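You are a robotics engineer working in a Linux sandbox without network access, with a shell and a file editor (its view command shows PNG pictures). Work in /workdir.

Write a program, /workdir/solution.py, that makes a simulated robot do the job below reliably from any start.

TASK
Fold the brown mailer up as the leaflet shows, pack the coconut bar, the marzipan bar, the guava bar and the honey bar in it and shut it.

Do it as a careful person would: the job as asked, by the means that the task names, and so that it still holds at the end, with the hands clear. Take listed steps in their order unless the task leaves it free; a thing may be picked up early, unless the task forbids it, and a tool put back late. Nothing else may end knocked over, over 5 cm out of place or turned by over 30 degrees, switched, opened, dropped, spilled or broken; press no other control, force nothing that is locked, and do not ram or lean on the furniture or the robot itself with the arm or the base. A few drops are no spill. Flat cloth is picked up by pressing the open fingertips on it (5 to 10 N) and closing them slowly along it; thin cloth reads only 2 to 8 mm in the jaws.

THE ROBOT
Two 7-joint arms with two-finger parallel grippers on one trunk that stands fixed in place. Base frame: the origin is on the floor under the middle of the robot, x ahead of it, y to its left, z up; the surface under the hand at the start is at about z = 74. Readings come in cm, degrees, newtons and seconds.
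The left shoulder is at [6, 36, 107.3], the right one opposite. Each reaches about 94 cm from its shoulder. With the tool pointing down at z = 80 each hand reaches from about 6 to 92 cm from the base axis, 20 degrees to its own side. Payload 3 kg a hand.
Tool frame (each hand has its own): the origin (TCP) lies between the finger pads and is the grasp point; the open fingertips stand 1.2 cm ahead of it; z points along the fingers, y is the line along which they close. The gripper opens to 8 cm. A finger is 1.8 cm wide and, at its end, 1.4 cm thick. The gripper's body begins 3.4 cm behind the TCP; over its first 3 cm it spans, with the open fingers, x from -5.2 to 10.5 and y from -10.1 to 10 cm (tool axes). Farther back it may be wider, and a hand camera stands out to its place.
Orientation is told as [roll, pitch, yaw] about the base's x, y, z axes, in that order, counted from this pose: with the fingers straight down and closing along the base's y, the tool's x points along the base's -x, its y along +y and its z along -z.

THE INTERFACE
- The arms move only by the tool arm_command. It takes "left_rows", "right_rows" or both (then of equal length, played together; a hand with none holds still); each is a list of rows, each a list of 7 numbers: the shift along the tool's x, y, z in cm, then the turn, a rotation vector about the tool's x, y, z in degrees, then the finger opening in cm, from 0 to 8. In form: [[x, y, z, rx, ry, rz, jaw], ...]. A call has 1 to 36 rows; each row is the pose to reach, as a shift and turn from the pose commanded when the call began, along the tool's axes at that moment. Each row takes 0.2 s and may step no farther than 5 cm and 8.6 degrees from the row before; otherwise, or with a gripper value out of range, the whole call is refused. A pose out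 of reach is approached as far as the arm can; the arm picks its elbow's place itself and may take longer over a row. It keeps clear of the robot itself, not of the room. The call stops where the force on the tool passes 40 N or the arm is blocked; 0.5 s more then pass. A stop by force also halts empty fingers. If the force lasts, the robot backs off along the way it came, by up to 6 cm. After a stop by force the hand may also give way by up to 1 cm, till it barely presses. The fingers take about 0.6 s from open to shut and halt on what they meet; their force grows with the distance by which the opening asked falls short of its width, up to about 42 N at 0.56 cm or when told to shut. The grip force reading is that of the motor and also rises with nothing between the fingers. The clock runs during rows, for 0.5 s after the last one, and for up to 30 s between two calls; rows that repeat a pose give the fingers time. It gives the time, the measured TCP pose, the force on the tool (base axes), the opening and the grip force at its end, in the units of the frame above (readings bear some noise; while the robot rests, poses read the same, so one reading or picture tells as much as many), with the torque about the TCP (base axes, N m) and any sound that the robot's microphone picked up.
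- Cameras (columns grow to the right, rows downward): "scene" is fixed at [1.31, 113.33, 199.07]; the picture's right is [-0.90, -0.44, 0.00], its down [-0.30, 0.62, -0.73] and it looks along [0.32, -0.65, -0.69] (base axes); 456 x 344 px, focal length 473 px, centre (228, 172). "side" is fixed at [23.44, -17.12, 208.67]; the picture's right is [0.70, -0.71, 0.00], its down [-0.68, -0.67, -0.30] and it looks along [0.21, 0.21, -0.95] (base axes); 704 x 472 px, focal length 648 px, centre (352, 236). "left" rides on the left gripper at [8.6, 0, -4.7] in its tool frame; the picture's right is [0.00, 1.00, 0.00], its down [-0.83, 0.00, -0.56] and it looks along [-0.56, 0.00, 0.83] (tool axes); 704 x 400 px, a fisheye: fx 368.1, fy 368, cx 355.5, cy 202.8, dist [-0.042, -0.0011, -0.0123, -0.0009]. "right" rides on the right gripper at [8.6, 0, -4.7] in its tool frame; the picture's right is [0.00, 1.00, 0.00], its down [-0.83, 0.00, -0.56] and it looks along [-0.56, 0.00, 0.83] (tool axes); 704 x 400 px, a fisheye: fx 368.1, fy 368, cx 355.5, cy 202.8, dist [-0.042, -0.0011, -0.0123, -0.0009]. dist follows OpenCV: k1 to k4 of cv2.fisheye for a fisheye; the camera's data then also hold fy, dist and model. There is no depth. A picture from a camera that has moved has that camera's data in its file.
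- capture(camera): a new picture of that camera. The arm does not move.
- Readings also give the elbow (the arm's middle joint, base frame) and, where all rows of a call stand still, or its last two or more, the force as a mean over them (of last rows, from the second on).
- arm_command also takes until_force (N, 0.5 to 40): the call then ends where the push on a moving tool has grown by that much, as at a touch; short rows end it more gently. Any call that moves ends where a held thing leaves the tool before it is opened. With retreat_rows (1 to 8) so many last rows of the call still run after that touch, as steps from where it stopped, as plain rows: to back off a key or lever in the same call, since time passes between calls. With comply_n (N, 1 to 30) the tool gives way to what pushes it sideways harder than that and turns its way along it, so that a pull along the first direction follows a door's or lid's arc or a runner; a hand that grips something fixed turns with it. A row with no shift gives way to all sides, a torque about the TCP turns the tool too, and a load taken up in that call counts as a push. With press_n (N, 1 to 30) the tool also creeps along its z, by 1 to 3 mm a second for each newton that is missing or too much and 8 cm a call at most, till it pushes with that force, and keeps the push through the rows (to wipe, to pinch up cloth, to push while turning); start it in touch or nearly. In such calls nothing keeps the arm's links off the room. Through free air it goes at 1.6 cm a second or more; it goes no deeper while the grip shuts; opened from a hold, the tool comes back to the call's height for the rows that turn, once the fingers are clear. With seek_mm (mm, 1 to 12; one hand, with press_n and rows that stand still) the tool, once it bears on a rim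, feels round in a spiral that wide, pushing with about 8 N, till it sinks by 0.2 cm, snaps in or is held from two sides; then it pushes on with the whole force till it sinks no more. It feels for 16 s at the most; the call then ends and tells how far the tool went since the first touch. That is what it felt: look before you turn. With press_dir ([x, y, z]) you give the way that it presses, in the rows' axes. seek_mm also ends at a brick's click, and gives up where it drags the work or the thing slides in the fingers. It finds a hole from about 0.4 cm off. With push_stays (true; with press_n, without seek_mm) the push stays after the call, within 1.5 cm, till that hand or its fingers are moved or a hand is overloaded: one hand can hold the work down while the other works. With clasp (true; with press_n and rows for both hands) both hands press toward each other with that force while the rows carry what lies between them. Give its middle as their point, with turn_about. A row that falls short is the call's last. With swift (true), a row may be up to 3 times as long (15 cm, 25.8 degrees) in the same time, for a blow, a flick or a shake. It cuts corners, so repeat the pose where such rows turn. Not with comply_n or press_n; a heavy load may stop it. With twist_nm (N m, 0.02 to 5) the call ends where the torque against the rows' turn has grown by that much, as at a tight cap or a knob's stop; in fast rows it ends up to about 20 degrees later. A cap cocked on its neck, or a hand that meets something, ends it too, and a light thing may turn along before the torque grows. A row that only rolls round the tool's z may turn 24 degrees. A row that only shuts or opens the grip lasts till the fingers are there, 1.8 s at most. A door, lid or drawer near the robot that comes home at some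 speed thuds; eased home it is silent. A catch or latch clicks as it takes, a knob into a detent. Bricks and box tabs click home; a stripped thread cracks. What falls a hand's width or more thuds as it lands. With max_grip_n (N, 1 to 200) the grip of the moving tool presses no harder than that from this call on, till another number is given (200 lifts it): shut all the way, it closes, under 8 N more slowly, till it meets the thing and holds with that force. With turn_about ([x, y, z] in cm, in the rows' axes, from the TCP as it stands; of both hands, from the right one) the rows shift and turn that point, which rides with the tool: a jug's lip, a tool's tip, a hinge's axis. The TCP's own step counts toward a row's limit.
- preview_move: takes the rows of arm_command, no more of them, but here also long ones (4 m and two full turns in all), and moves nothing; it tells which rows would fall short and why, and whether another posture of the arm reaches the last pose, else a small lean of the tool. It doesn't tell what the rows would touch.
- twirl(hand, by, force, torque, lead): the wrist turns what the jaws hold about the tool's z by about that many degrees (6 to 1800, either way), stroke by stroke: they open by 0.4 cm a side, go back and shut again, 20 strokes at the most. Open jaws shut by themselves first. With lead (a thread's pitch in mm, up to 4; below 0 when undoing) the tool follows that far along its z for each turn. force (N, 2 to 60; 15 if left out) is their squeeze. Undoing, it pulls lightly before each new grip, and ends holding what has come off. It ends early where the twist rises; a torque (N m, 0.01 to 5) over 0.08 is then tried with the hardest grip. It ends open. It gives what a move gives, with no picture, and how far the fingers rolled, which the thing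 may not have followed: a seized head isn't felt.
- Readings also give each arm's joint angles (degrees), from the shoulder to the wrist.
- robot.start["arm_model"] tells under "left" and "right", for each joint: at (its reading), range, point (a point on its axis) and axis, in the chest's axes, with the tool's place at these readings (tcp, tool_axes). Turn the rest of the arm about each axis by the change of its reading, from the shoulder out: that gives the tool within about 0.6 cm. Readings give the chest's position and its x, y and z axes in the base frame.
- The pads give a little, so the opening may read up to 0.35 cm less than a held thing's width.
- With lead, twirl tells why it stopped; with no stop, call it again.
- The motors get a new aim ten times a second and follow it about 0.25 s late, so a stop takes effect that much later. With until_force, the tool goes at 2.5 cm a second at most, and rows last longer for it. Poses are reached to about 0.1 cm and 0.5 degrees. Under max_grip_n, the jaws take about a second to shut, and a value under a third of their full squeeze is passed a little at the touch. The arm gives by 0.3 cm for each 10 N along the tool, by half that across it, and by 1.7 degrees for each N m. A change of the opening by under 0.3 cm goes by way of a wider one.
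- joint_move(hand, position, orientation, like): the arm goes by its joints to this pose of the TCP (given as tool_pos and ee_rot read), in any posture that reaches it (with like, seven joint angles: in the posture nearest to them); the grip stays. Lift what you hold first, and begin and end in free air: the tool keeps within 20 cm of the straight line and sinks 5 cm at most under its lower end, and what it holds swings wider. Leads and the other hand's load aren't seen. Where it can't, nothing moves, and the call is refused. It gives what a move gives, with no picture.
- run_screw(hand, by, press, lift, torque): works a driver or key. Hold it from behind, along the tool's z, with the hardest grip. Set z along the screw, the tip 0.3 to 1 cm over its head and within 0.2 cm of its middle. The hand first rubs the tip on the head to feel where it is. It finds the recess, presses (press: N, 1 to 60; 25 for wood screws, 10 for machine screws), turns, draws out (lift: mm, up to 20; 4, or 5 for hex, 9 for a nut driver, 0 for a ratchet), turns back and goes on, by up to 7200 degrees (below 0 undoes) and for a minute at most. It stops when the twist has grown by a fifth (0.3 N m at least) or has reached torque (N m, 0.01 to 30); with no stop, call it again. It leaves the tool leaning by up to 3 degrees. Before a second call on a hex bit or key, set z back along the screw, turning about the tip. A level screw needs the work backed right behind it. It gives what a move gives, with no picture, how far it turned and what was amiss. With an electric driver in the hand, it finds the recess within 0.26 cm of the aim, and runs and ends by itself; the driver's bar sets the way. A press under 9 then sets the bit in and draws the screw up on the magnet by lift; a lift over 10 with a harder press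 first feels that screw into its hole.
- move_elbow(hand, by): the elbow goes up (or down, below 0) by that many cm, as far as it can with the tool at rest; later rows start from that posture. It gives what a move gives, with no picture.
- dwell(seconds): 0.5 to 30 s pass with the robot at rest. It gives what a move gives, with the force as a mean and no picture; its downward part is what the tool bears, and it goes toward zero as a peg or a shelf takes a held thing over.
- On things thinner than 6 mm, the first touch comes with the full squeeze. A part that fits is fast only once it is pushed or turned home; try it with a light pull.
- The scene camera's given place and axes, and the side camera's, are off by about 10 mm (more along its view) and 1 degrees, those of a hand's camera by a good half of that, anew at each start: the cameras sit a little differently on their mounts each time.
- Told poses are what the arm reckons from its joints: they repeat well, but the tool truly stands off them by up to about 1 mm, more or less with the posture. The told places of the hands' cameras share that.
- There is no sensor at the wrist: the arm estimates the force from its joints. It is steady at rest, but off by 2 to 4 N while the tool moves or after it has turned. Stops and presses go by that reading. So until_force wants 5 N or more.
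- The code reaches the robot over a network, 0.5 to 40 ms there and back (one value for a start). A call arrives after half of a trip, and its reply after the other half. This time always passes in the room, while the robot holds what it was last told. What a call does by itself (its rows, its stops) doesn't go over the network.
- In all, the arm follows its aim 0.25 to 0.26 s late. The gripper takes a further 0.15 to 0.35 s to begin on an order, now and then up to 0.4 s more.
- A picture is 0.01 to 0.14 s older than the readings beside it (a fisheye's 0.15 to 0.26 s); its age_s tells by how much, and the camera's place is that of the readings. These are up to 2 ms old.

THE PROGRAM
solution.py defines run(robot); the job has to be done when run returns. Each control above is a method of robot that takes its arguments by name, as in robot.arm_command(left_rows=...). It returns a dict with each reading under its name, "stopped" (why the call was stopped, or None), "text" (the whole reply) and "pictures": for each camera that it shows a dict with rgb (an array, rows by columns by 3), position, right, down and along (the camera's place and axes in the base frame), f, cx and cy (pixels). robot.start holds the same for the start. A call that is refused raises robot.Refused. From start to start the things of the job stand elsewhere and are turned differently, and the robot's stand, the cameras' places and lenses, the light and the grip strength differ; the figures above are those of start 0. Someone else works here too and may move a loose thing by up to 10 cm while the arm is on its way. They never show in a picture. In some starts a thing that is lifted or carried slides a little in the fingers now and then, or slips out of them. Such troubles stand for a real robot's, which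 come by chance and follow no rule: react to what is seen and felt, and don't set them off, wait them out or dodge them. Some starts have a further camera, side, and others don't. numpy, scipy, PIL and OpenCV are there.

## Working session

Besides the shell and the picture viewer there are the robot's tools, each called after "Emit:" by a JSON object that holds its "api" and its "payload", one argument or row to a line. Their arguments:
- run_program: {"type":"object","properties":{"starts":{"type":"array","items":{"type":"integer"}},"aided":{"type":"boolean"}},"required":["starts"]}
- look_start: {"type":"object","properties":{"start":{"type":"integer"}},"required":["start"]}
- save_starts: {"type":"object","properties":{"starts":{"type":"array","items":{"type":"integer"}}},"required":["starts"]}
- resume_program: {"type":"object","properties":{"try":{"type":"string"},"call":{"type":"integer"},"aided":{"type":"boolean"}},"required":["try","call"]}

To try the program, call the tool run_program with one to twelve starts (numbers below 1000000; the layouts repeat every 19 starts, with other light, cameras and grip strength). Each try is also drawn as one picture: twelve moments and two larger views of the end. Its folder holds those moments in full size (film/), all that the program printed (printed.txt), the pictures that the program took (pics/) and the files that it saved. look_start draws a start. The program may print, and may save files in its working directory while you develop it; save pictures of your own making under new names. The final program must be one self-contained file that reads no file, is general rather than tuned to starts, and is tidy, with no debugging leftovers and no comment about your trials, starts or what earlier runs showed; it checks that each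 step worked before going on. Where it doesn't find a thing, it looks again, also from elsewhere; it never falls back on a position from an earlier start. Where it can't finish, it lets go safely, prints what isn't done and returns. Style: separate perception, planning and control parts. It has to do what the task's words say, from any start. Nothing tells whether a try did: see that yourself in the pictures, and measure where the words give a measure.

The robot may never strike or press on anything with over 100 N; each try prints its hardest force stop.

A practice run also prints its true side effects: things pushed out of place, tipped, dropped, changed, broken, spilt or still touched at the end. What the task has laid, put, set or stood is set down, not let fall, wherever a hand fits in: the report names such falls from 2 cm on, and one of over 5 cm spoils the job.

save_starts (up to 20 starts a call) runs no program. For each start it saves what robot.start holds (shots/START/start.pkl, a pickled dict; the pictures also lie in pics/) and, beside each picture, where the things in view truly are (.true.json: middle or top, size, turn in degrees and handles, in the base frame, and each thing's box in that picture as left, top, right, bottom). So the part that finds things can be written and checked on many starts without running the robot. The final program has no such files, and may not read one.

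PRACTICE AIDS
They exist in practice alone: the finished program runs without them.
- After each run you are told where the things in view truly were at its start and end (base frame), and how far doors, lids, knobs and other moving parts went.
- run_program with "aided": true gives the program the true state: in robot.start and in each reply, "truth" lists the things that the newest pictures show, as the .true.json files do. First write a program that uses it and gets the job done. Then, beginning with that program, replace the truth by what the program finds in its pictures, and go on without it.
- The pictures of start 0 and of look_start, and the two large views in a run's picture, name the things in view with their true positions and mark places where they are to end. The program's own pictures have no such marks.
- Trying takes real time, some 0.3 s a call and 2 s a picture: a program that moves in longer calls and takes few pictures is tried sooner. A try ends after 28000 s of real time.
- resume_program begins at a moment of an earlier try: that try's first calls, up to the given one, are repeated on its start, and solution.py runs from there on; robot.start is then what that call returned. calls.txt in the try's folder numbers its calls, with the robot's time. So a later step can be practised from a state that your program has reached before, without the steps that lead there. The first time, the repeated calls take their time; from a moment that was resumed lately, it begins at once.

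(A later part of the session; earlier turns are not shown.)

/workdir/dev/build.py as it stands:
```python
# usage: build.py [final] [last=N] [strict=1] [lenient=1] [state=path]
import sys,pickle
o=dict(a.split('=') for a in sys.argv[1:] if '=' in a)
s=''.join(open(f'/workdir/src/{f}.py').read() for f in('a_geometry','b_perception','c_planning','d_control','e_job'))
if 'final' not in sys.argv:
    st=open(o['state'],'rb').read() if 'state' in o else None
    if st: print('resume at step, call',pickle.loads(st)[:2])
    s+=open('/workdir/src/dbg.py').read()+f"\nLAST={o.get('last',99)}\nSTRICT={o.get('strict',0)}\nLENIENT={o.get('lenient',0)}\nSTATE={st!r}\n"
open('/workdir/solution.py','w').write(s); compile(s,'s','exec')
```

```bash
cd /workdir && python3 dev/build.py final && wc -l solution.py src/*.py && awk 'length>118' solution.py | head && python3 -m pyflakes solution.py 2>&1 | head; python3 -c "import ast;ast.parse(open('solution.py').read())"; grep -n "open(\|pickle\|DEV\|dbg\|truth" solution.py | head
```

```text
  1692 solution.py
   188 src/a_geometry.py
   306 src/b_perception.py
   691 src/c_planning.py
   143 src/d_control.py
    80 src/dbg.py
   364 src/e_job.py
  3464 total
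python3.13: No module named pyflakes
```

```bash
cd /workdir && cat src/e_job.py
```

```text
# ----------------------------------------------------------------------------
# The job
# ----------------------------------------------------------------------------

ATTEMPTS = 6
MOST_STROKES = 20
GOOD_MATCH = 0.55
FLAT_GRIP = 0.36
TAB_PINCHES = (0.69, 0.69, 0.95, 0.4, 0.85, 0.69)
SURVEY_SHIFTS = ((0, 0), (8, -9), (-8, 6))


def require(condition, otherwise):
    if not condition:
        raise Trouble(otherwise)


class Job:
    """Runs the steps in order. Each step checks its result and can be done over."""

    def __init__(self, robot):
        self.robot = robot
        self.arms = Arms(robot)
        self.cameras = {side: Camera() for side in SIDES}
        self.table = None
        self.mailer = None
        self.bars = {}
        self.releases = {}

    @property
    def box(self):
        return self.mailer.frame

    def steps(self):
        return [
            ("find the mailer and the bars", self.survey),
            ("make room on the table", self.make_room),
            ("crease the front wall", self.crease_front),
            ("crease the back wall", self.crease_back),
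            ("raise the back wall", self.raise_back),
            *[(f"{what} on the {HAND[side]}", partial(step, side)) for side in (RIGHT, LEFT)
              for what, step in (("fold the ears", self.fold_ears), ("raise the flap", self.raise_side))],
            *[(f"lock the {HAND[side]} wall", partial(self.lock_side, side)) for side in (RIGHT, LEFT)],
            *[(f"pack the {name} bar", partial(self.pack, name)) for name in BAR_TINTS],
            ("fold the tuck flap", self.crease_tuck),
            *[(f"fold the {HAND[side]} wing", partial(self.crease_wing, side)) for side in (RIGHT, LEFT)],
            ("shut the lid", self.shut)]

    def run(self):
        steps = self.steps()
        for index, (title, step) in enumerate(steps):
            if not self.attempt(title, step):
                print("Not done:", "; ".join(title for title, _ in steps[index:]))
                return
        print("Done: the four bars are in the shut mailer.")

    def attempt(self, title, step):
        for _ in range(ATTEMPTS):
            try:
                step()
                return True
            except (Trouble, ValueError, self.robot.Refused) as trouble:
                print(f"Could not {title}: {trouble}")
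                self.back_off()
        return False

    # Hands ---------------------------------------------------------------------

    def back_off(self):
        """Set down what is carried, let go of everything and take both hands clear."""
        self.releases.clear()
        for side in SIDES:
            if self.arms.aim[side].jaw == 0 and self.arms.width(side) > BAR[2] - 0.4:
                self.try_moves([lower_bar(self.arms.pose(side), side)])
        self.try_moves(back_off({side: self.arms.pose(side) for side in SIDES}))
        for side in sorted(self.arms.cramped):
            if self.arms.pose(side).pos[2] > TABLE_Z + 7:
                self.arms.swing_to(side, rest_pose(side))

    def try_moves(self, moves):
        for move in moves:
            try:
                self.arms.do(move)
            except (Trouble, self.robot.Refused) as trouble:
                print("Could not back off all the way:", trouble)

    def approach(self, plan):
        """Play a plan's first move, and plan anew till the mailer is still where it was."""
        for _ in range(ATTEMPTS):
            before = self.box
            self.arms.do(plan()[0])
            mailer, match = fit_mailer(self.views(), self.mailer)
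            if match > GOOD_MATCH and mailer.frame.near(before, 0.6, 2.5):
                break
            self.inspect()
            if self.box.near(before, 0.6, 2.5):
                self.arms.do(plan()[0])
                break
        for move in plan()[1:]:
            self.arms.do(move)

    def hold(self, kind, side):
        """Have this hand, and only this one, hold the mailer."""
        if side not in self.releases:
            if self.releases:
                self.arms.do(*kind(self.mailer, side).take)
            else:
                self.approach(lambda: kind(self.mailer, side).take)
            self.releases[side] = kind(self.mailer, side).release
        self.release(-side)
        if kind is deep_hold and self.arms.width(side) > FLAT_GRIP:
            self.arms.do(*seat_pinch(self.box, side))
        if kind is not ear_hold:
            require(0.1 < self.arms.width(side) < 0.6, "the front wall is not flat between the fingers")
        self.mailer = self.mailer.folded({"front": 89})

    def release(self, *sides):
        for side in sides:
            self.arms.do(*self.releases.pop(side, ()))

    def hold_at_work_place(self, side, kind=deep_hold):
        goal = work_place(self.table, self.mailer)
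        self.hold(kind, side)
        if not self.box.near(goal, 2, 5):
            self.arms.do(tow(self.box, goal, side, self.arms.aim[side]))
            self.update(self.mailer.placed(goal))
            self.releases[side] = kind(self.mailer, side).release
            self.inspect()

    # Eyes ----------------------------------------------------------------------

    def views(self, sides=SIDES):
        return [View(self.robot.capture(camera=HAND[side])["pictures"][HAND[side]], self.cameras[side],
                     self.arms.width(side), self.arms.pose(-side)) for side in sides]

    def update(self, mailer):
        """Take the mailer's new place and shape over; the bars in it have gone along."""
        for name, bar in self.bars.items():
            if is_inside(bar, self.box):
                self.bars[name] = bar._replace(frame=mailer.frame.moved(*self.box.offset(bar.frame)))
        self.mailer = mailer

    def inspect(self, expected=(), from_above=False):
        """Measure the mailer with the free hands' cameras; `expected` gives creases just worked on."""
        expected = dict(expected)
        guess = self.mailer.folded(expected)
        free = [side for side in SIDES if side not in self.releases]
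        view = view_from_above if from_above or guess.folds["back"] < 45 else view_from_front
        front_is_held = self.releases or guess.folds["inner", RIGHT] > 80
        changed = list(expected) if front_is_held else ["front", *expected]
        for far_view in [None] if self.releases else [None, *survey_moves((0, 0))]:
            if far_view:
                self.arms.do(far_view)
                guess = search_mailer(self.views(), guess.placed(Frame(50, 0, self.box.yaw)), (20, 30), 60)
            self.arms.do(view(guess.frame, free))
            self.arms.straighten(*free)
            mailer, match = track_mailer(self.views(free), guess, changed)
            if match > GOOD_MATCH:
                return self.update(mailer)
        raise Trouble("the mailer does not look as it should")

    def confirm(self, name, usual, least):
        self.inspect({name: usual})
        require(self.mailer.folds[name] > least, "the fold did not stay")

    def look_for_bars(self, names):
        missing = list(names)
        for move in itertools.chain(corner_views(), *map(survey_moves, SURVEY_SHIFTS)):
            if missing:
                self.arms.do(move)
                missing = self.note_bars(self.views(), missing)
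        require(not missing, "not in sight: the bar of " + " and of ".join(missing))

    def note_bars(self, views, names, box=None):
        """Remember where the views show these bars; returns the names of those not shown."""
        found = {name: find_bar(views, name, box) for name in names}
        self.bars.update({name: bar for name, bar in found.items() if bar})
        return [name for name, bar in found.items() if not bar]

    def look_into_box(self, name, side):
        """Find a bar in the box or next to it, where it may lie aslant or partly hidden."""
        self.approach(lambda: [view_into(self.box, side, self.arms.aim[side])])
        self.look_for_bars(self.note_bars(self.views([side]), [name], self.box))

    # Steps ---------------------------------------------------------------------

    def survey(self):
        for shift in SURVEY_SHIFTS:
            views = []
            for move in survey_moves(shift):
                self.arms.do(move)
                views += self.views()
            mailer = search_mailer(views[-2:], Mailer(Frame(54, -6, 0)), (26, 34), 180)
            mailer, match = fit_mailer(views, mailer, calibrate=True)
            if match > 0.75:
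                break
        require(match > 0.75, "the flat mailer is not in sight")
        self.arms.do(view_from_above(mailer.frame, SIDES))
        views += self.views()
        self.mailer, _ = fit_mailer(views, mailer, calibrate=True)
        self.table = find_table(views)
        require(self.table, "the table's edge is not in sight")
        self.look_for_bars(self.note_bars(views, BAR_TINTS))

    def pick(self, name):
        """Pick a bar up, checking its place from just above it; returns the hand that has it."""
        for _ in range(ATTEMPTS):
            bar = self.bars[name]
            side = side_of(bar, self.box, self.table)
            if not is_hemmed_in(bar, self.mailer) and self.arms.do(*reach_bar(bar, side, self.arms.aim[side])):
                if self.note_bars(self.views([side]), [name]):
                    self.look_for_bars([name])
                    continue
                if not self.bars[name].frame.near(bar.frame, 1.5, 360):
                    continue
                bar = self.bars[name]
                if self.arms.do(*straddle_bar(bar, side)):
                    lifted = self.arms.do(*lift_bar(bar, side))
                    require(lifted and abs(self.arms.width(side) - bar.size[1]) < 0.6,
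                            "the bar is not between the fingers")
                    return side
            require(not is_inside(bar, self.box), "the bar lies on the mailer's base")
            self.drag(name, side, open_spot(bar, self.other_bars(name), self.mailer))
        raise Trouble("the hand cannot get at the bar")

    def drag(self, name, side, spot):
        bar, goal = self.bars[name], self.box.moved(*spot).xy
        if self.arms.do(*touch_bar(bar, self.box, side, self.arms.aim[side])):
            self.arms.do(Move({side: raised(self.arms.aim[side])}, settle=True))
            return self.look_for_bars([name])
        self.arms.do(*drag_bar(goal - bar.frame.xy, side, self.arms.aim[side]))
        self.bars[name] = bar._replace(frame=Frame(*goal, bar.frame.yaw))

    def other_bars(self, name):
        return [bar for other, bar in self.bars.items() if other != name]

    def put_aside(self, name):
        if not is_in_the_way(self.bars[name].frame.xy, self.box, self.table):
            return
        side = self.pick(name)
        place = parking_place(self.bars[name], self.other_bars(name), self.box, self.table)
        require(self.arms.do(*park_bar(self.bars[name], place, side)), "the bar slipped from the fingers")
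        self.look_for_bars(self.note_bars(self.views([side]), [name]))
        require(self.bars[name].frame.near(place, 2, 360), "the bar does not lie where it was put")

    def make_room(self):
        for name in sorted(self.bars, key=lambda name: -abs(self.bars[name].frame.xy[1])):
            require(self.attempt(f"put the {name} bar aside", partial(self.put_aside, name)), "a bar is in the way")

    def slide_to_edge(self):
        self.inspect()
        for _ in range(MOST_STROKES):
            if is_at_edge(self.box, self.table):
                return
            self.approach(lambda: slide_stroke(self.box, self.table))
            self.mailer = self.mailer.placed(next_stop(self.box, self.table))
            self.inspect()
        raise Trouble("the mailer does not slide to the table's edge")

    def crease_front(self):
        self.slide_to_edge()
        self.approach(lambda: crease_front(self.box))
        self.confirm("front", 50, 25)

    def crease_back(self):
        self.hold_at_work_place(LEFT)
        self.arms.do(*crease_back(self.box))
        self.release(LEFT)
        self.confirm("back", 25, 15)

    def raise_back(self):
        self.approach(lambda: raise_back(self.box))
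        self.confirm("back", 65, 50)

    def fold_ears(self, side):
        self.hold_at_work_place(-side)
        self.arms.do(*fold_ears(self.box, side))
        ears = ("front ear", side), ("back ear", side)
        self.inspect(dict.fromkeys(ears, 85), from_above=True)
        require(all(self.mailer.folds[ear] > 55 for ear in ears), "an ear did not stay folded")

    def raise_side(self, side):
        self.hold_at_work_place(-side)
        self.arms.do(*raise_side(self.box, side))
        self.confirm(("outer", side), 25, 14)

    def lock_side(self, side):
        wall = [(name, side) for name in ("front ear", "back ear", "outer", "top", "inner")]
        curled = self.mailer.folds["inner", side] > 45
        self.arms.heard_click &= curled
        if not self.arms.heard_click:
            self.inspect({("outer", side): 80} if curled else {})
            if side == RIGHT:
                self.hold(deep_hold, RIGHT)
            self.hold(ear_hold if side == RIGHT else deep_hold, -side)
            self.inspect({"front": 87, "back": 87})
            require(min(self.mailer.folds["front"], self.mailer.folds["back"]) > 76, "a wall slipped from the hold")
            self.arms.do(*roll_side(self.box, side, curled))
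            self.mailer = self.mailer.folded(dict.fromkeys(wall, 70))
            for pinch in TAB_PINCHES:
                self.arms.do(*seat_tab(self.box, side, pinch))
                if self.arms.heard_click:
                    break
            self.arms.do(*leave_side(self.box, side))
        require(self.arms.heard_click, "the tab did not click home")
        self.mailer = self.mailer.folded(dict.fromkeys(wall, 89.5))

    def pack(self, name):
        self.release(*SIDES)
        self.inspect()
        packed = [bar for bar in self.other_bars(name) if is_inside(bar, self.box)]
        side = side_of(self.bars[name], self.box, self.table)
        slot, height = free_slot(packed, self.box, side)
        if not is_inside(self.bars[name], self.box):
            side = self.pick(name)
            if not self.arms.do(*pack_bar(self.bars[name], self.box, slot, height, side)):
                print(f"The {name} bar slipped from the fingers.")
        self.look_into_box(name, side)
        require(is_inside(self.bars[name], self.box), "the bar is not in the box")
        astray = abs(self.box.offset(self.bars[name].frame)[0] - slot) > 0.6 + height
        if astray or not is_stowed(self.bars[name], self.box):
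            self.drag(name, side, (slot, SLOT_Y))
            self.look_into_box(name, side)
        require(is_stowed(self.bars[name], self.box), "the bar lies in the lid's way")

    def crease_tuck(self):
        self.inspect()
        self.hold_at_work_place(LEFT, leaning_hold)
        reach, pull, leave = crease_tuck(self.box)
        self.arms.do(reach, pull)
        bent = self.arms.force(RIGHT)
        self.arms.do(leave)
        require(np.linalg.norm(bent - self.arms.force(RIGHT)) > 5, "the finger did not feel the flap bend")
        self.mailer = self.mailer.folded({"tuck": 48})
        self.inspect()

    def crease_wing(self, side):
        self.release(side)
        self.hold(leaning_hold if side == RIGHT else frontal_hold, -side)
        moves = crease_wing(self.mailer, side)
        self.arms.do(*moves[:3])
        pinched = FLAT_GRIP < self.arms.width(side) < 1.2
        self.arms.do(*moves[3:])
        require(pinched, "the wing was not pinched to the lid")
        self.confirm(("wing", side), 95, 75)

    def shut(self):
        self.release(*SIDES)
        self.inspect({"lid": self.mailer.folds["lid"]})
        if self.mailer.folds["lid"] < 68:
            self.approach(lambda: shut_lid(self.mailer))
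            self.mailer = self.mailer.folded({"tuck": 90})
            self.confirm("lid", 87, 68)
        over, press, away = press_lid(self.box)
        home = self.arms.do(over, press)
        self.arms.do(away)
        require(home, "the lid does not go all the way down")
        self.confirm("lid", 90, 82)


def run(robot):
    Job(robot).run()
```

```bash
cd /workdir && cat src/d_control.py
```

```text
# ----------------------------------------------------------------------------
# Control
# ----------------------------------------------------------------------------

FINGERS_DOWN = np.diag([-1.0, 1, -1])
ROWS_PER_CALL = 36
MOST_JOLTS = 2
LEAST_SPIN = {LEFT: -180.0, RIGHT: -125.0}
POSTURE = [0.0, 0.0, 20.0, 140.0, 0.0, 50.0, -50.0]


def lean_and_spin(rot, side):
    """Split a hand's orientation, with the spin counted within that wrist's range."""
    axis = np.cross(rot[:, 2], [0, 0, 1])
    size = np.linalg.norm(axis)
    lean = axis / max(size, 1e-9) * np.degrees(np.arctan2(size, -rot[2, 2]))
    x = turn(*lean).T @ rot[:, 0]
    spin = np.degrees(np.arctan2(-x[1], -x[0]))
    return vec(lean[0], lean[1], (spin - LEAST_SPIN[side]) % 360 + LEAST_SPIN[side])


def pose_numbers(pose, side):
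    return np.r_[pose.pos, lean_and_spin(pose.rot, side), pose.jaw]


def numbers_pose(n):
    return Pose(n[:3], turn(n[3], n[4], 0) @ turn(0, 0, n[5]) @ FINGERS_DOWN, n[6])


def command_row(start, pose):
    shift = start.rot.T @ (pose.pos - start.pos)
    rotvec = Rotation.from_matrix(start.rot.T @ pose.rot).as_rotvec(degrees=True)
    return [float(value) for value in (*shift, *rotvec, np.clip(pose.jaw, 0, 8))]


class Arms:
    """Plays planned moves and keeps track of what each hand was last told."""

    def __init__(self, robot):
        self.robot = robot
        self.reading = robot.start
        self.aim = {side: self.pose(side) for side in SIDES}
        self.heard_click = False
        self.cramped = set()

    def width(self, side):
        return float(self.reading[HAND[side] + "_gripper_width"])

    def force(self, side):
        return vec(*self.reading[HAND[side] + "_force"])

    def pose(self, side):
        rot = Rotation.from_euler("xyz", self.reading[HAND[side] + "_ee_rot"], degrees=True)
        return Pose(vec(*self.reading[HAND[side] + "_tool_pos"]),
                    rot.as_matrix() @ FINGERS_DOWN, self.width(side))

    def do(self, *moves):
        """Play moves in turn; False if a touch ended a guarded one, or a slip a carrying one."""
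        for move in moves:
            if not self._play(move):
                return False
            if move.settle:
                self._adopt(move.paths)
        return True

    def straighten(self, *sides):
        """Rows let the elbows drift; bring them back, with the hands in free air."""
        for side in sides:
            joints = self.reading[HAND[side] + "_joint angles"]
            if abs(joints[2] - POSTURE[2]) > 15 or joints[5] < 0:
                self.swing_to(side, self.pose(side))

    def swing_to(self, side, pose):
        """Take a hand to `pose` by the arm's joints, into its easy posture, if the robot can."""
        angles = Rotation.from_matrix(pose.rot @ FINGERS_DOWN).as_euler("xyz", degrees=True)
        try:
            self.reading = self.robot.joint_move(hand=HAND[side], position=pose.pos.tolist(),
                                                 orientation=angles.tolist(), like=POSTURE)
        except self.robot.Refused:
            return
        self._adopt([side])
        self.cramped.discard(side)

    def _adopt(self, sides):
        for side in sides:
            self.aim[side] = self.pose(side)._replace(jaw=self.aim[side].jaw)

    def _rows(self, move):
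        """Cut a move's legs into rows; the hands pass their waypoints together."""
        now = {side: pose_numbers(self.aim[side], side) for side in move.paths}
        rows = {side: [] for side in move.paths}
        for leg in range(max(map(len, move.paths.values()))):
            goal = {}
            for side, path in move.paths.items():
                pose = path[min(leg, len(path) - 1)]
                jaw = now[side][6] if pose.jaw is None else pose.jaw
                goal[side] = pose_numbers(pose._replace(jaw=jaw), side)
            changes = np.array([goal[side] - now[side] for side in goal])
            count = int(np.ceil(max(1, np.linalg.norm(changes[:, :3], axis=1).max() / move.step,
                                    np.linalg.norm(changes[:, 3:6], axis=1).max() / move.swing)))
            for side in goal:
                rows[side] += map(numbers_pose, np.linspace(now[side], goal[side], count + 1)[1:])
            now = goal
        wait = max(move.wait, 2 * move.settle)
        return {side: poses + poses[-1:] * wait for side, poses in rows.items()}

    def _play(self, move):
        rows, options, jolts = self._rows(move), move.options, 0
        while any(rows.values()):
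            sent = {side: poses[:ROWS_PER_CALL] for side, poses in rows.items()}
            before = dict(self.aim)
            self.reading = self.robot.arm_command(**options, **{
                HAND[side] + "_rows": [command_row(before[side], pose) for pose in poses]
                for side, poses in sent.items()})
            self.aim.update({side: poses[-1] for side, poses in sent.items()})
            text, stopped = self.reading["text"], self.reading["stopped"]
            self.heard_click |= "click" in text
            if stopped:
                self._adopt(SIDES)
                slipped = "left the tool" in stopped
                if move.carry if slipped else "until_force" in options:
                    return False
                jolts += not slipped
                if jolts > (0 if move.settle or move.carry else MOST_JOLTS):
                    raise Trouble("the arm was stopped: " + stopped)
                # Card that snags on a finger or springs off it ends the call and relaxes
                # both hands, so the idle hand is sent back to its aim with the other rows.
                row = re.search(r"stopped in row (\d+)", text)
                done = int(row.group(1)) if row else ROWS_PER_CALL
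                rest = {side: poses[done:] or poses[-1:] for side, poses in rows.items()}
                rows = self._rows(Move({**before, **rest}))
                continue
            for side, poses in sent.items():
                if re.search(HAND[side] + r" hand[^\n]*short by", text):
                    self._adopt([side])
                    last = len(rows[side]) <= ROWS_PER_CALL
                    if last and np.linalg.norm(self.aim[side].pos - poses[-1].pos) > 1.0:
                        self.cramped.add(side)
                        raise Trouble(f"the {HAND[side]} hand could not reach its place")
            rows = {side: poses[ROWS_PER_CALL:] for side, poses in rows.items()}
        return True
```

Emit:
{"api": "run_program", "payload": {
  "starts": [1026,1027,1028,1029,1030,1031,1032,1033,1034,1035]
}}

```text
start 1026: the program ran to its end; ended at 732 s after 386 calls; force stops 2, the hardest at 40 N; side effects: none; picture: runs/076_start1026/film.png
truly, at the start (base frame, cm): brown mailer middle [46.9, 7.0, 74.1], turned -70.0 degrees; coconut bar middle [59.1, 29.3, 74.8], turned 174.0 degrees; brown mailer inside top [47.3, 7.1, 74.3], turned -70.0 degrees; marzipan bar middle [47.0, 33.0, 74.8], turned 114.0 degrees; guava bar middle [51.0, -26.9, 74.8], turned 122.0 degrees; honey bar middle [74.7, -16.6, 74.8], turned -131.0 degrees; brown mailer left lid wing middle [57.5, 22.0, 74.1], turned to 0.0 degrees (shut 90.0, open 0.0); brown mailer left back ear middle [49.8, 20.5, 74.1], turned to 0.0 degrees (shut 90.0, open 0.0); brown mailer right inner wall middle [53.1, -9.7, 74.1], turned to 0.0 degrees (shut 90.0, open 0.0); brown mailer right wall top middle [52.2, -7.2, 74.1], turned to 0.0 degrees (shut 90.0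, open 0.0); brown mailer left inner wall middle [40.7, 23.6, 74.1], turned to 0.0 degrees (shut 90.0, open 0.0); brown mailer right back ear middle [58.0, -1.4, 74.1], turned to 0.0 degrees (shut 90.0, open 0.0); brown mailer left wall top middle [41.6, 21.1, 74.1], turned to 0.0 degrees (shut 90.0, open 0.0); brown mailer right lid wing middle [64.8, 2.5, 74.1], turned to 0.0 degrees (shut 90.0, open 0.0); brown mailer left outer wall middle [42.6, 18.5, 74.1], turned to -0.0 degrees (shut 90.0, open 0.0); brown mailer right outer wall middle [51.2, -4.6, 74.1], turned to -0.0 degrees (shut 90.0, open 0.0)
truly, at the end (base frame, cm): brown mailer middle [46.7, 0.1, 74.1], turned -91.0 degrees; coconut bar middle [45.7, 5.7, 75.1], turned 179.0 degrees; brown mailer inside top [47.1, 0.0, 74.3], turned -91.0 degrees; marzipan bar middle [45.6, 1.8, 75.1], turned 180.0 degrees; guava bar middle [45.5, -5.6, 75.1], turned -2.0 degrees; honey bar middle [45.7, -1.9, 75.1], turned 179.0 degrees; brown mailer right wall top middle [46.5, -9.5, 79.1], turned to 88.7 degrees (shut 90.0, open 0.0); brown mailer left wall top middle [46.8, 9.6, 79.1], turned to 90.2 degrees (shut 90.0, open 0.0); brown mailer right front ear middle [43.3, -9.4, 76.7], turned to 89.4 degrees (shut 90.0, open 0.0); brown mailer left front ear middle [43.6, 9.6, 76.7], turned to 89.4 degrees (shut 90.0, open 0.0); brown mailer right outer wall middle [46.5, -9.8, 76.6], turned to 89.4 degrees (shut 90.0, open 0.0); brown mailer left outer wall middle [46.9, 9.9, 76.6], turned to 89.4 degrees (shut 90.0, open 0.0); brown mailer right inner wall middle [46.6, -9.1, 76.7], turned to 90.5 degrees (shut 90.0, open 0.0); brown mailer right lid wing middle [46.8, -8.6, 77.1], turned to 93.3 degrees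 (shut 90.0, open 0.0); brown mailer left lid wing middle [47.1, 8.7, 77.1], turned to 93.1 degrees (shut 90.0, open 0.0); brown mailer left inner wall middle [46.8, 9.2, 76.7], turned to 89.0 degrees (shut 90.0, open 0.0)
truly, parts that move: brown mailer left lid wing turns from 90 (shut) to 0 (open) degrees: 0 at the start, 0 to 172 on the way, 93.1 at the end; brown mailer left back ear turns from 90 (shut) to 0 (open) degrees: 0 at the start, -2.4 to 156.4 on the way, 89.4 at the end; brown mailer right inner wall turns from 90 (shut) to 0 (open) degrees: 0 at the start, 0 to 112.3 on the way, 90.5 at the end; brown mailer right wall top turns from 90 (shut) to 0 (open) degrees: 0 at the start, 0 to 98.1 on the way, 88.7 at the end; brown mailer left inner wall turns from 90 (shut) to 0 (open) degrees: 0 at the start, 0 to 110.8 on the way, 89 at the end; brown mailer right back ear turns from 90 (shut) to 0 (open) degrees: 0 at the start, -1.3 to 155.8 on the way, 89.4 at the end; brown mailer left wall top turns from 90 (shut) to 0 (open) degrees: 0 at the start, -0.5 to 94.8 on the way, 90.2 at the end; brown mailer right lid wing turns from 90 (shut) to 0 (open) degrees: 0 at the start, 0 to 172 on the way, 93.3 at the end
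Done: the four bars are in the shut mailer.

start 1027: the program ran to its end; ended at 797 s after 421 calls; force stops 0; side effects: none; picture: runs/076_start1027/film.png
truly, at the start (base frame, cm): brown mailer middle [59.7, -13.2, 74.1], turned -98.0 degrees; coconut bar middle [70.9, 8.3, 74.8], turned 97.0 degrees; brown mailer inside top [60.1, -13.2, 74.3], turned -98.0 degrees; marzipan bar middle [50.9, 5.7, 74.8], turned 156.0 degrees; guava bar middle [71.9, -39.1, 74.8], turned -56.0 degrees; honey bar middle [63.7, -56.6, 74.8], turned 81.0 degrees; brown mailer left inner wall middle [62.1, 4.4, 74.1], turned to 0.0 degrees (shut 90.0, open 0.0); brown mailer left wall top middle [61.7, 1.8, 74.1], turned to 0.0 degrees (shut 90.0, open 0.0); brown mailer left back ear middle [68.7, -2.6, 74.1], turned to 0.0 degrees (shut 90.0, open 0.0); brown mailer left outer wall middle [61.4, -1.0, 74.1], turned to -0.0 degrees (shut 90.0, open 0.0); brown mailer left lid wing middle [76.1, -4.9, 74.1], turned to 0.0 degrees (shut 90.0, open 0.0); brown mailer right front ear middle [50.7, -23.8, 74.1], turned to -0.0 degrees (shut 90.0, open 0.0); brown mailer left front ear middle [53.9, -0.6, 74.1], turned to -0.0 degrees (shut 90.0, open 0.0); brown mailer right inner wall middle [57.2, -30.8, 74.1], turned to 0.0 degrees (shut 90.0, open 0.0); brown mailer right wall top middle [57.6, -28.1, 74.1], turned to 0.0 degrees (shut 90.0, open 0.0); brown mailer back wall middle [67.2, -14.2, 74.1], turned to -0.0 degrees (shut 90.0, open 0.0)
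truly, at the end (base frame, cm): brown mailer middle [48.5, 0.5, 74.1], turned -84.0 degrees; coconut bar middle [47.3, 6.1, 75.1], turned -173.0 degrees; brown mailer inside top [48.9, 0.6, 74.3], turned -84.0 degrees; marzipan bar middle [47.7, 2.3, 75.1], turned -174.0 degrees; guava bar middle [48.5, -5.2, 75.1], turned -172.0 degrees; honey bar middle [47.5, -1.6, 75.1], turned 6.0 degrees; brown mailer right wall top middle [49.5, -9.0, 79.1], turned to 90.2 degrees (shut 90.0, open 0.0); brown mailer left wall top middle [47.6, 10.0, 79.1], turned to 89.8 degrees (shut 90.0, open 0.0); brown mailer right front ear middle [46.3, -9.3, 76.7], turned to 89.4 degrees (shut 90.0, open 0.0); brown mailer left front ear middle [44.4, 9.7, 76.7], turned to 89.4 degrees (shut 90.0, open 0.0); brown mailer right outer wall middle [49.5, -9.3, 76.6], turned to 89.4 degrees (shut 90.0, open 0.0); brown mailer left outer wall middle [47.5, 10.3, 76.6], turned to 89.4 degrees (shut 90.0, open 0.0); brown mailer right lid wing middle [49.5, -8.0, 77.1], turned to 93.9 degrees (shut 90.0, open 0.0); brown mailer left lid wing middle [47.8, 9.1, 77.1], turned to 92.9 degrees (shut 90.0, open 0.0); brown mailer right inner wall middle [49.4, -8.6, 76.7], turned to 89.0 degrees (shut 90.0, open 0.0); brown mailer left inner wall middle [47.6, 9.6, 76.7], turned to 89.4 degrees (shut 90.0, open 0.0)
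truly, parts that move: brown mailer left inner wall turns from 90 (shut) to 0 (open) degrees: 0 at the start, 0 to 110.8 on the way, 89.4 at the end; brown mailer left wall top turns from 90 (shut) to 0 (open) degrees: 0 at the start, -0.5 to 96.7 on the way, 89.8 at the end; brown mailer left back ear turns from 90 (shut) to 0 (open) degrees: 0 at the start, -2.4 to 155.7 on the way, 89.4 at the end; brown mailer left outer wall turns from 90 (shut) to 0 (open) degrees: -0 at the start, -0 to 90 on the way, 89.4 at the end; brown mailer left lid wing turns from 90 (shut) to 0 (open) degrees: 0 at the start, 0 to 172 on the way, 92.9 at the end; brown mailer right front ear turns from 90 (shut) to 0 (open) degrees: -0 at the start, -0 to 166.2 on the way, 89.4 at the end; brown mailer left front ear turns from 90 (shut) to 0 (open) degrees: -0 at the start, -0 to 163.6 on the way, 89.4 at the end; brown mailer right inner wall turns from 90 (shut) to 0 (open) degrees: 0 at the start, 0 to 111.6 on the way, 89 at the end
The honey bar slipped from the fingers.
Could not pack the honey bar: the bar is not in the box
Could not pack the honey bar: the bar is not between the fingers
Done: the four bars are in the shut mailer.

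start 1028: the program ran to its end; ended at 743 s after 420 calls; force stops 3, the hardest at 40 N; side effects: none; picture: runs/076_start1028/film.png
truly, at the start (base frame, cm): brown mailer middle [41.3, -8.8, 74.1], turned 47.0 degrees; coconut bar middle [45.4, 18.2, 74.8], turned -131.0 degrees; brown mailer inside top [41.0, -8.5, 74.3], turned 47.0 degrees; marzipan bar middle [42.6, 32.0, 74.8], turned -54.0 degrees; guava bar middle [33.6, -31.0, 74.8], turned 166.0 degrees; honey bar middle [44.3, -29.1, 74.8], turned -20.0 degrees; brown mailer right inner wall middle [53.3, 4.3, 74.1], turned to 0.0 degrees (shut 90.0, open 0.0); brown mailer right back ear middle [43.7, 4.9, 74.1], turned to 0.0 degrees (shut 90.0, open 0.0); brown mailer right wall top middle [51.5, 2.3, 74.1], turned to -0.0 degrees (shut 90.0, open 0.0); brown mailer right lid wing middle [37.2, 9.1, 74.1], turned to 0.0 degrees (shut 90.0, open 0.0); brown mailer right outer wall middle [49.6, 0.3, 74.1], turned to -0.0 degrees (shut 90.0, open 0.0); brown mailer right front ear middle [54.7, -5.2, 74.1], turned to -0.0 degrees (shut 90.0, open 0.0); brown mailer back wall middle [35.7, -3.7, 74.1], turned to -0.0 degrees (shut 90.0, open 0.0); brown mailer lid middle [30.2, 1.3, 74.1], turned to -0.0 degrees (shut 90.0, open 0.0); brown mailer tuck flap middle [25.0, 6.1, 74.1], turned to -0.0 degrees (shut 90.0, open 0.0); brown mailer front wall middle [46.9, -13.9, 74.1], turned to 0.0 degrees (shut 90.0, open 0.0)
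truly, at the end (base frame, cm): brown mailer middle [47.2, 0.0, 74.1], turned -90.0 degrees; coconut bar middle [46.1, 5.4, 75.1], turned -1.0 degrees; brown mailer inside top [47.6, 0.0, 74.3], turned -90.0 degrees; marzipan bar middle [46.3, 1.7, 75.1], turned 1.0 degrees; guava bar middle [46.1, -5.7, 75.1], turned -180.0 degrees; honey bar middle [46.2, -1.9, 75.1], turned 0.0 degrees; brown mailer left wall top middle [47.2, 9.5, 79.1], turned to 89.8 degrees (shut 90.0, open 0.0); brown mailer right wall top middle [47.1, -9.6, 79.0], turned to 91.7 degrees (shut 90.0, open 0.0); brown mailer left front ear middle [44.0, 9.5, 76.7], turned to 89.4 degrees (shut 90.0, open 0.0); brown mailer right front ear middle [44.0, -9.5, 76.7], turned to 89.4 degrees (shut 90.0, open 0.0); brown mailer left outer wall middle [47.2, 9.8, 76.6], turned to 89.4 degrees (shut 90.0, open 0.0); brown mailer right outer wall middle [47.1, -9.9, 76.6], turned to 89.4 degrees (shut 90.0, open 0.0); brown mailer left lid wing middle [47.4, 8.6, 77.1], turned to 93.5 degrees (shut 90.0, open 0.0); brown mailer left inner wall middle [47.2, 9.1, 76.7], turned to 89.4 degrees (shut 90.0, open 0.0); brown mailer right lid wing middle [47.4, -8.6, 77.1], turned to 93.4 degrees (shut 90.0, open 0.0); brown mailer right inner wall middle [47.1, -9.2, 76.7], turned to 87.4 degrees (shut 90.0, open 0.0)
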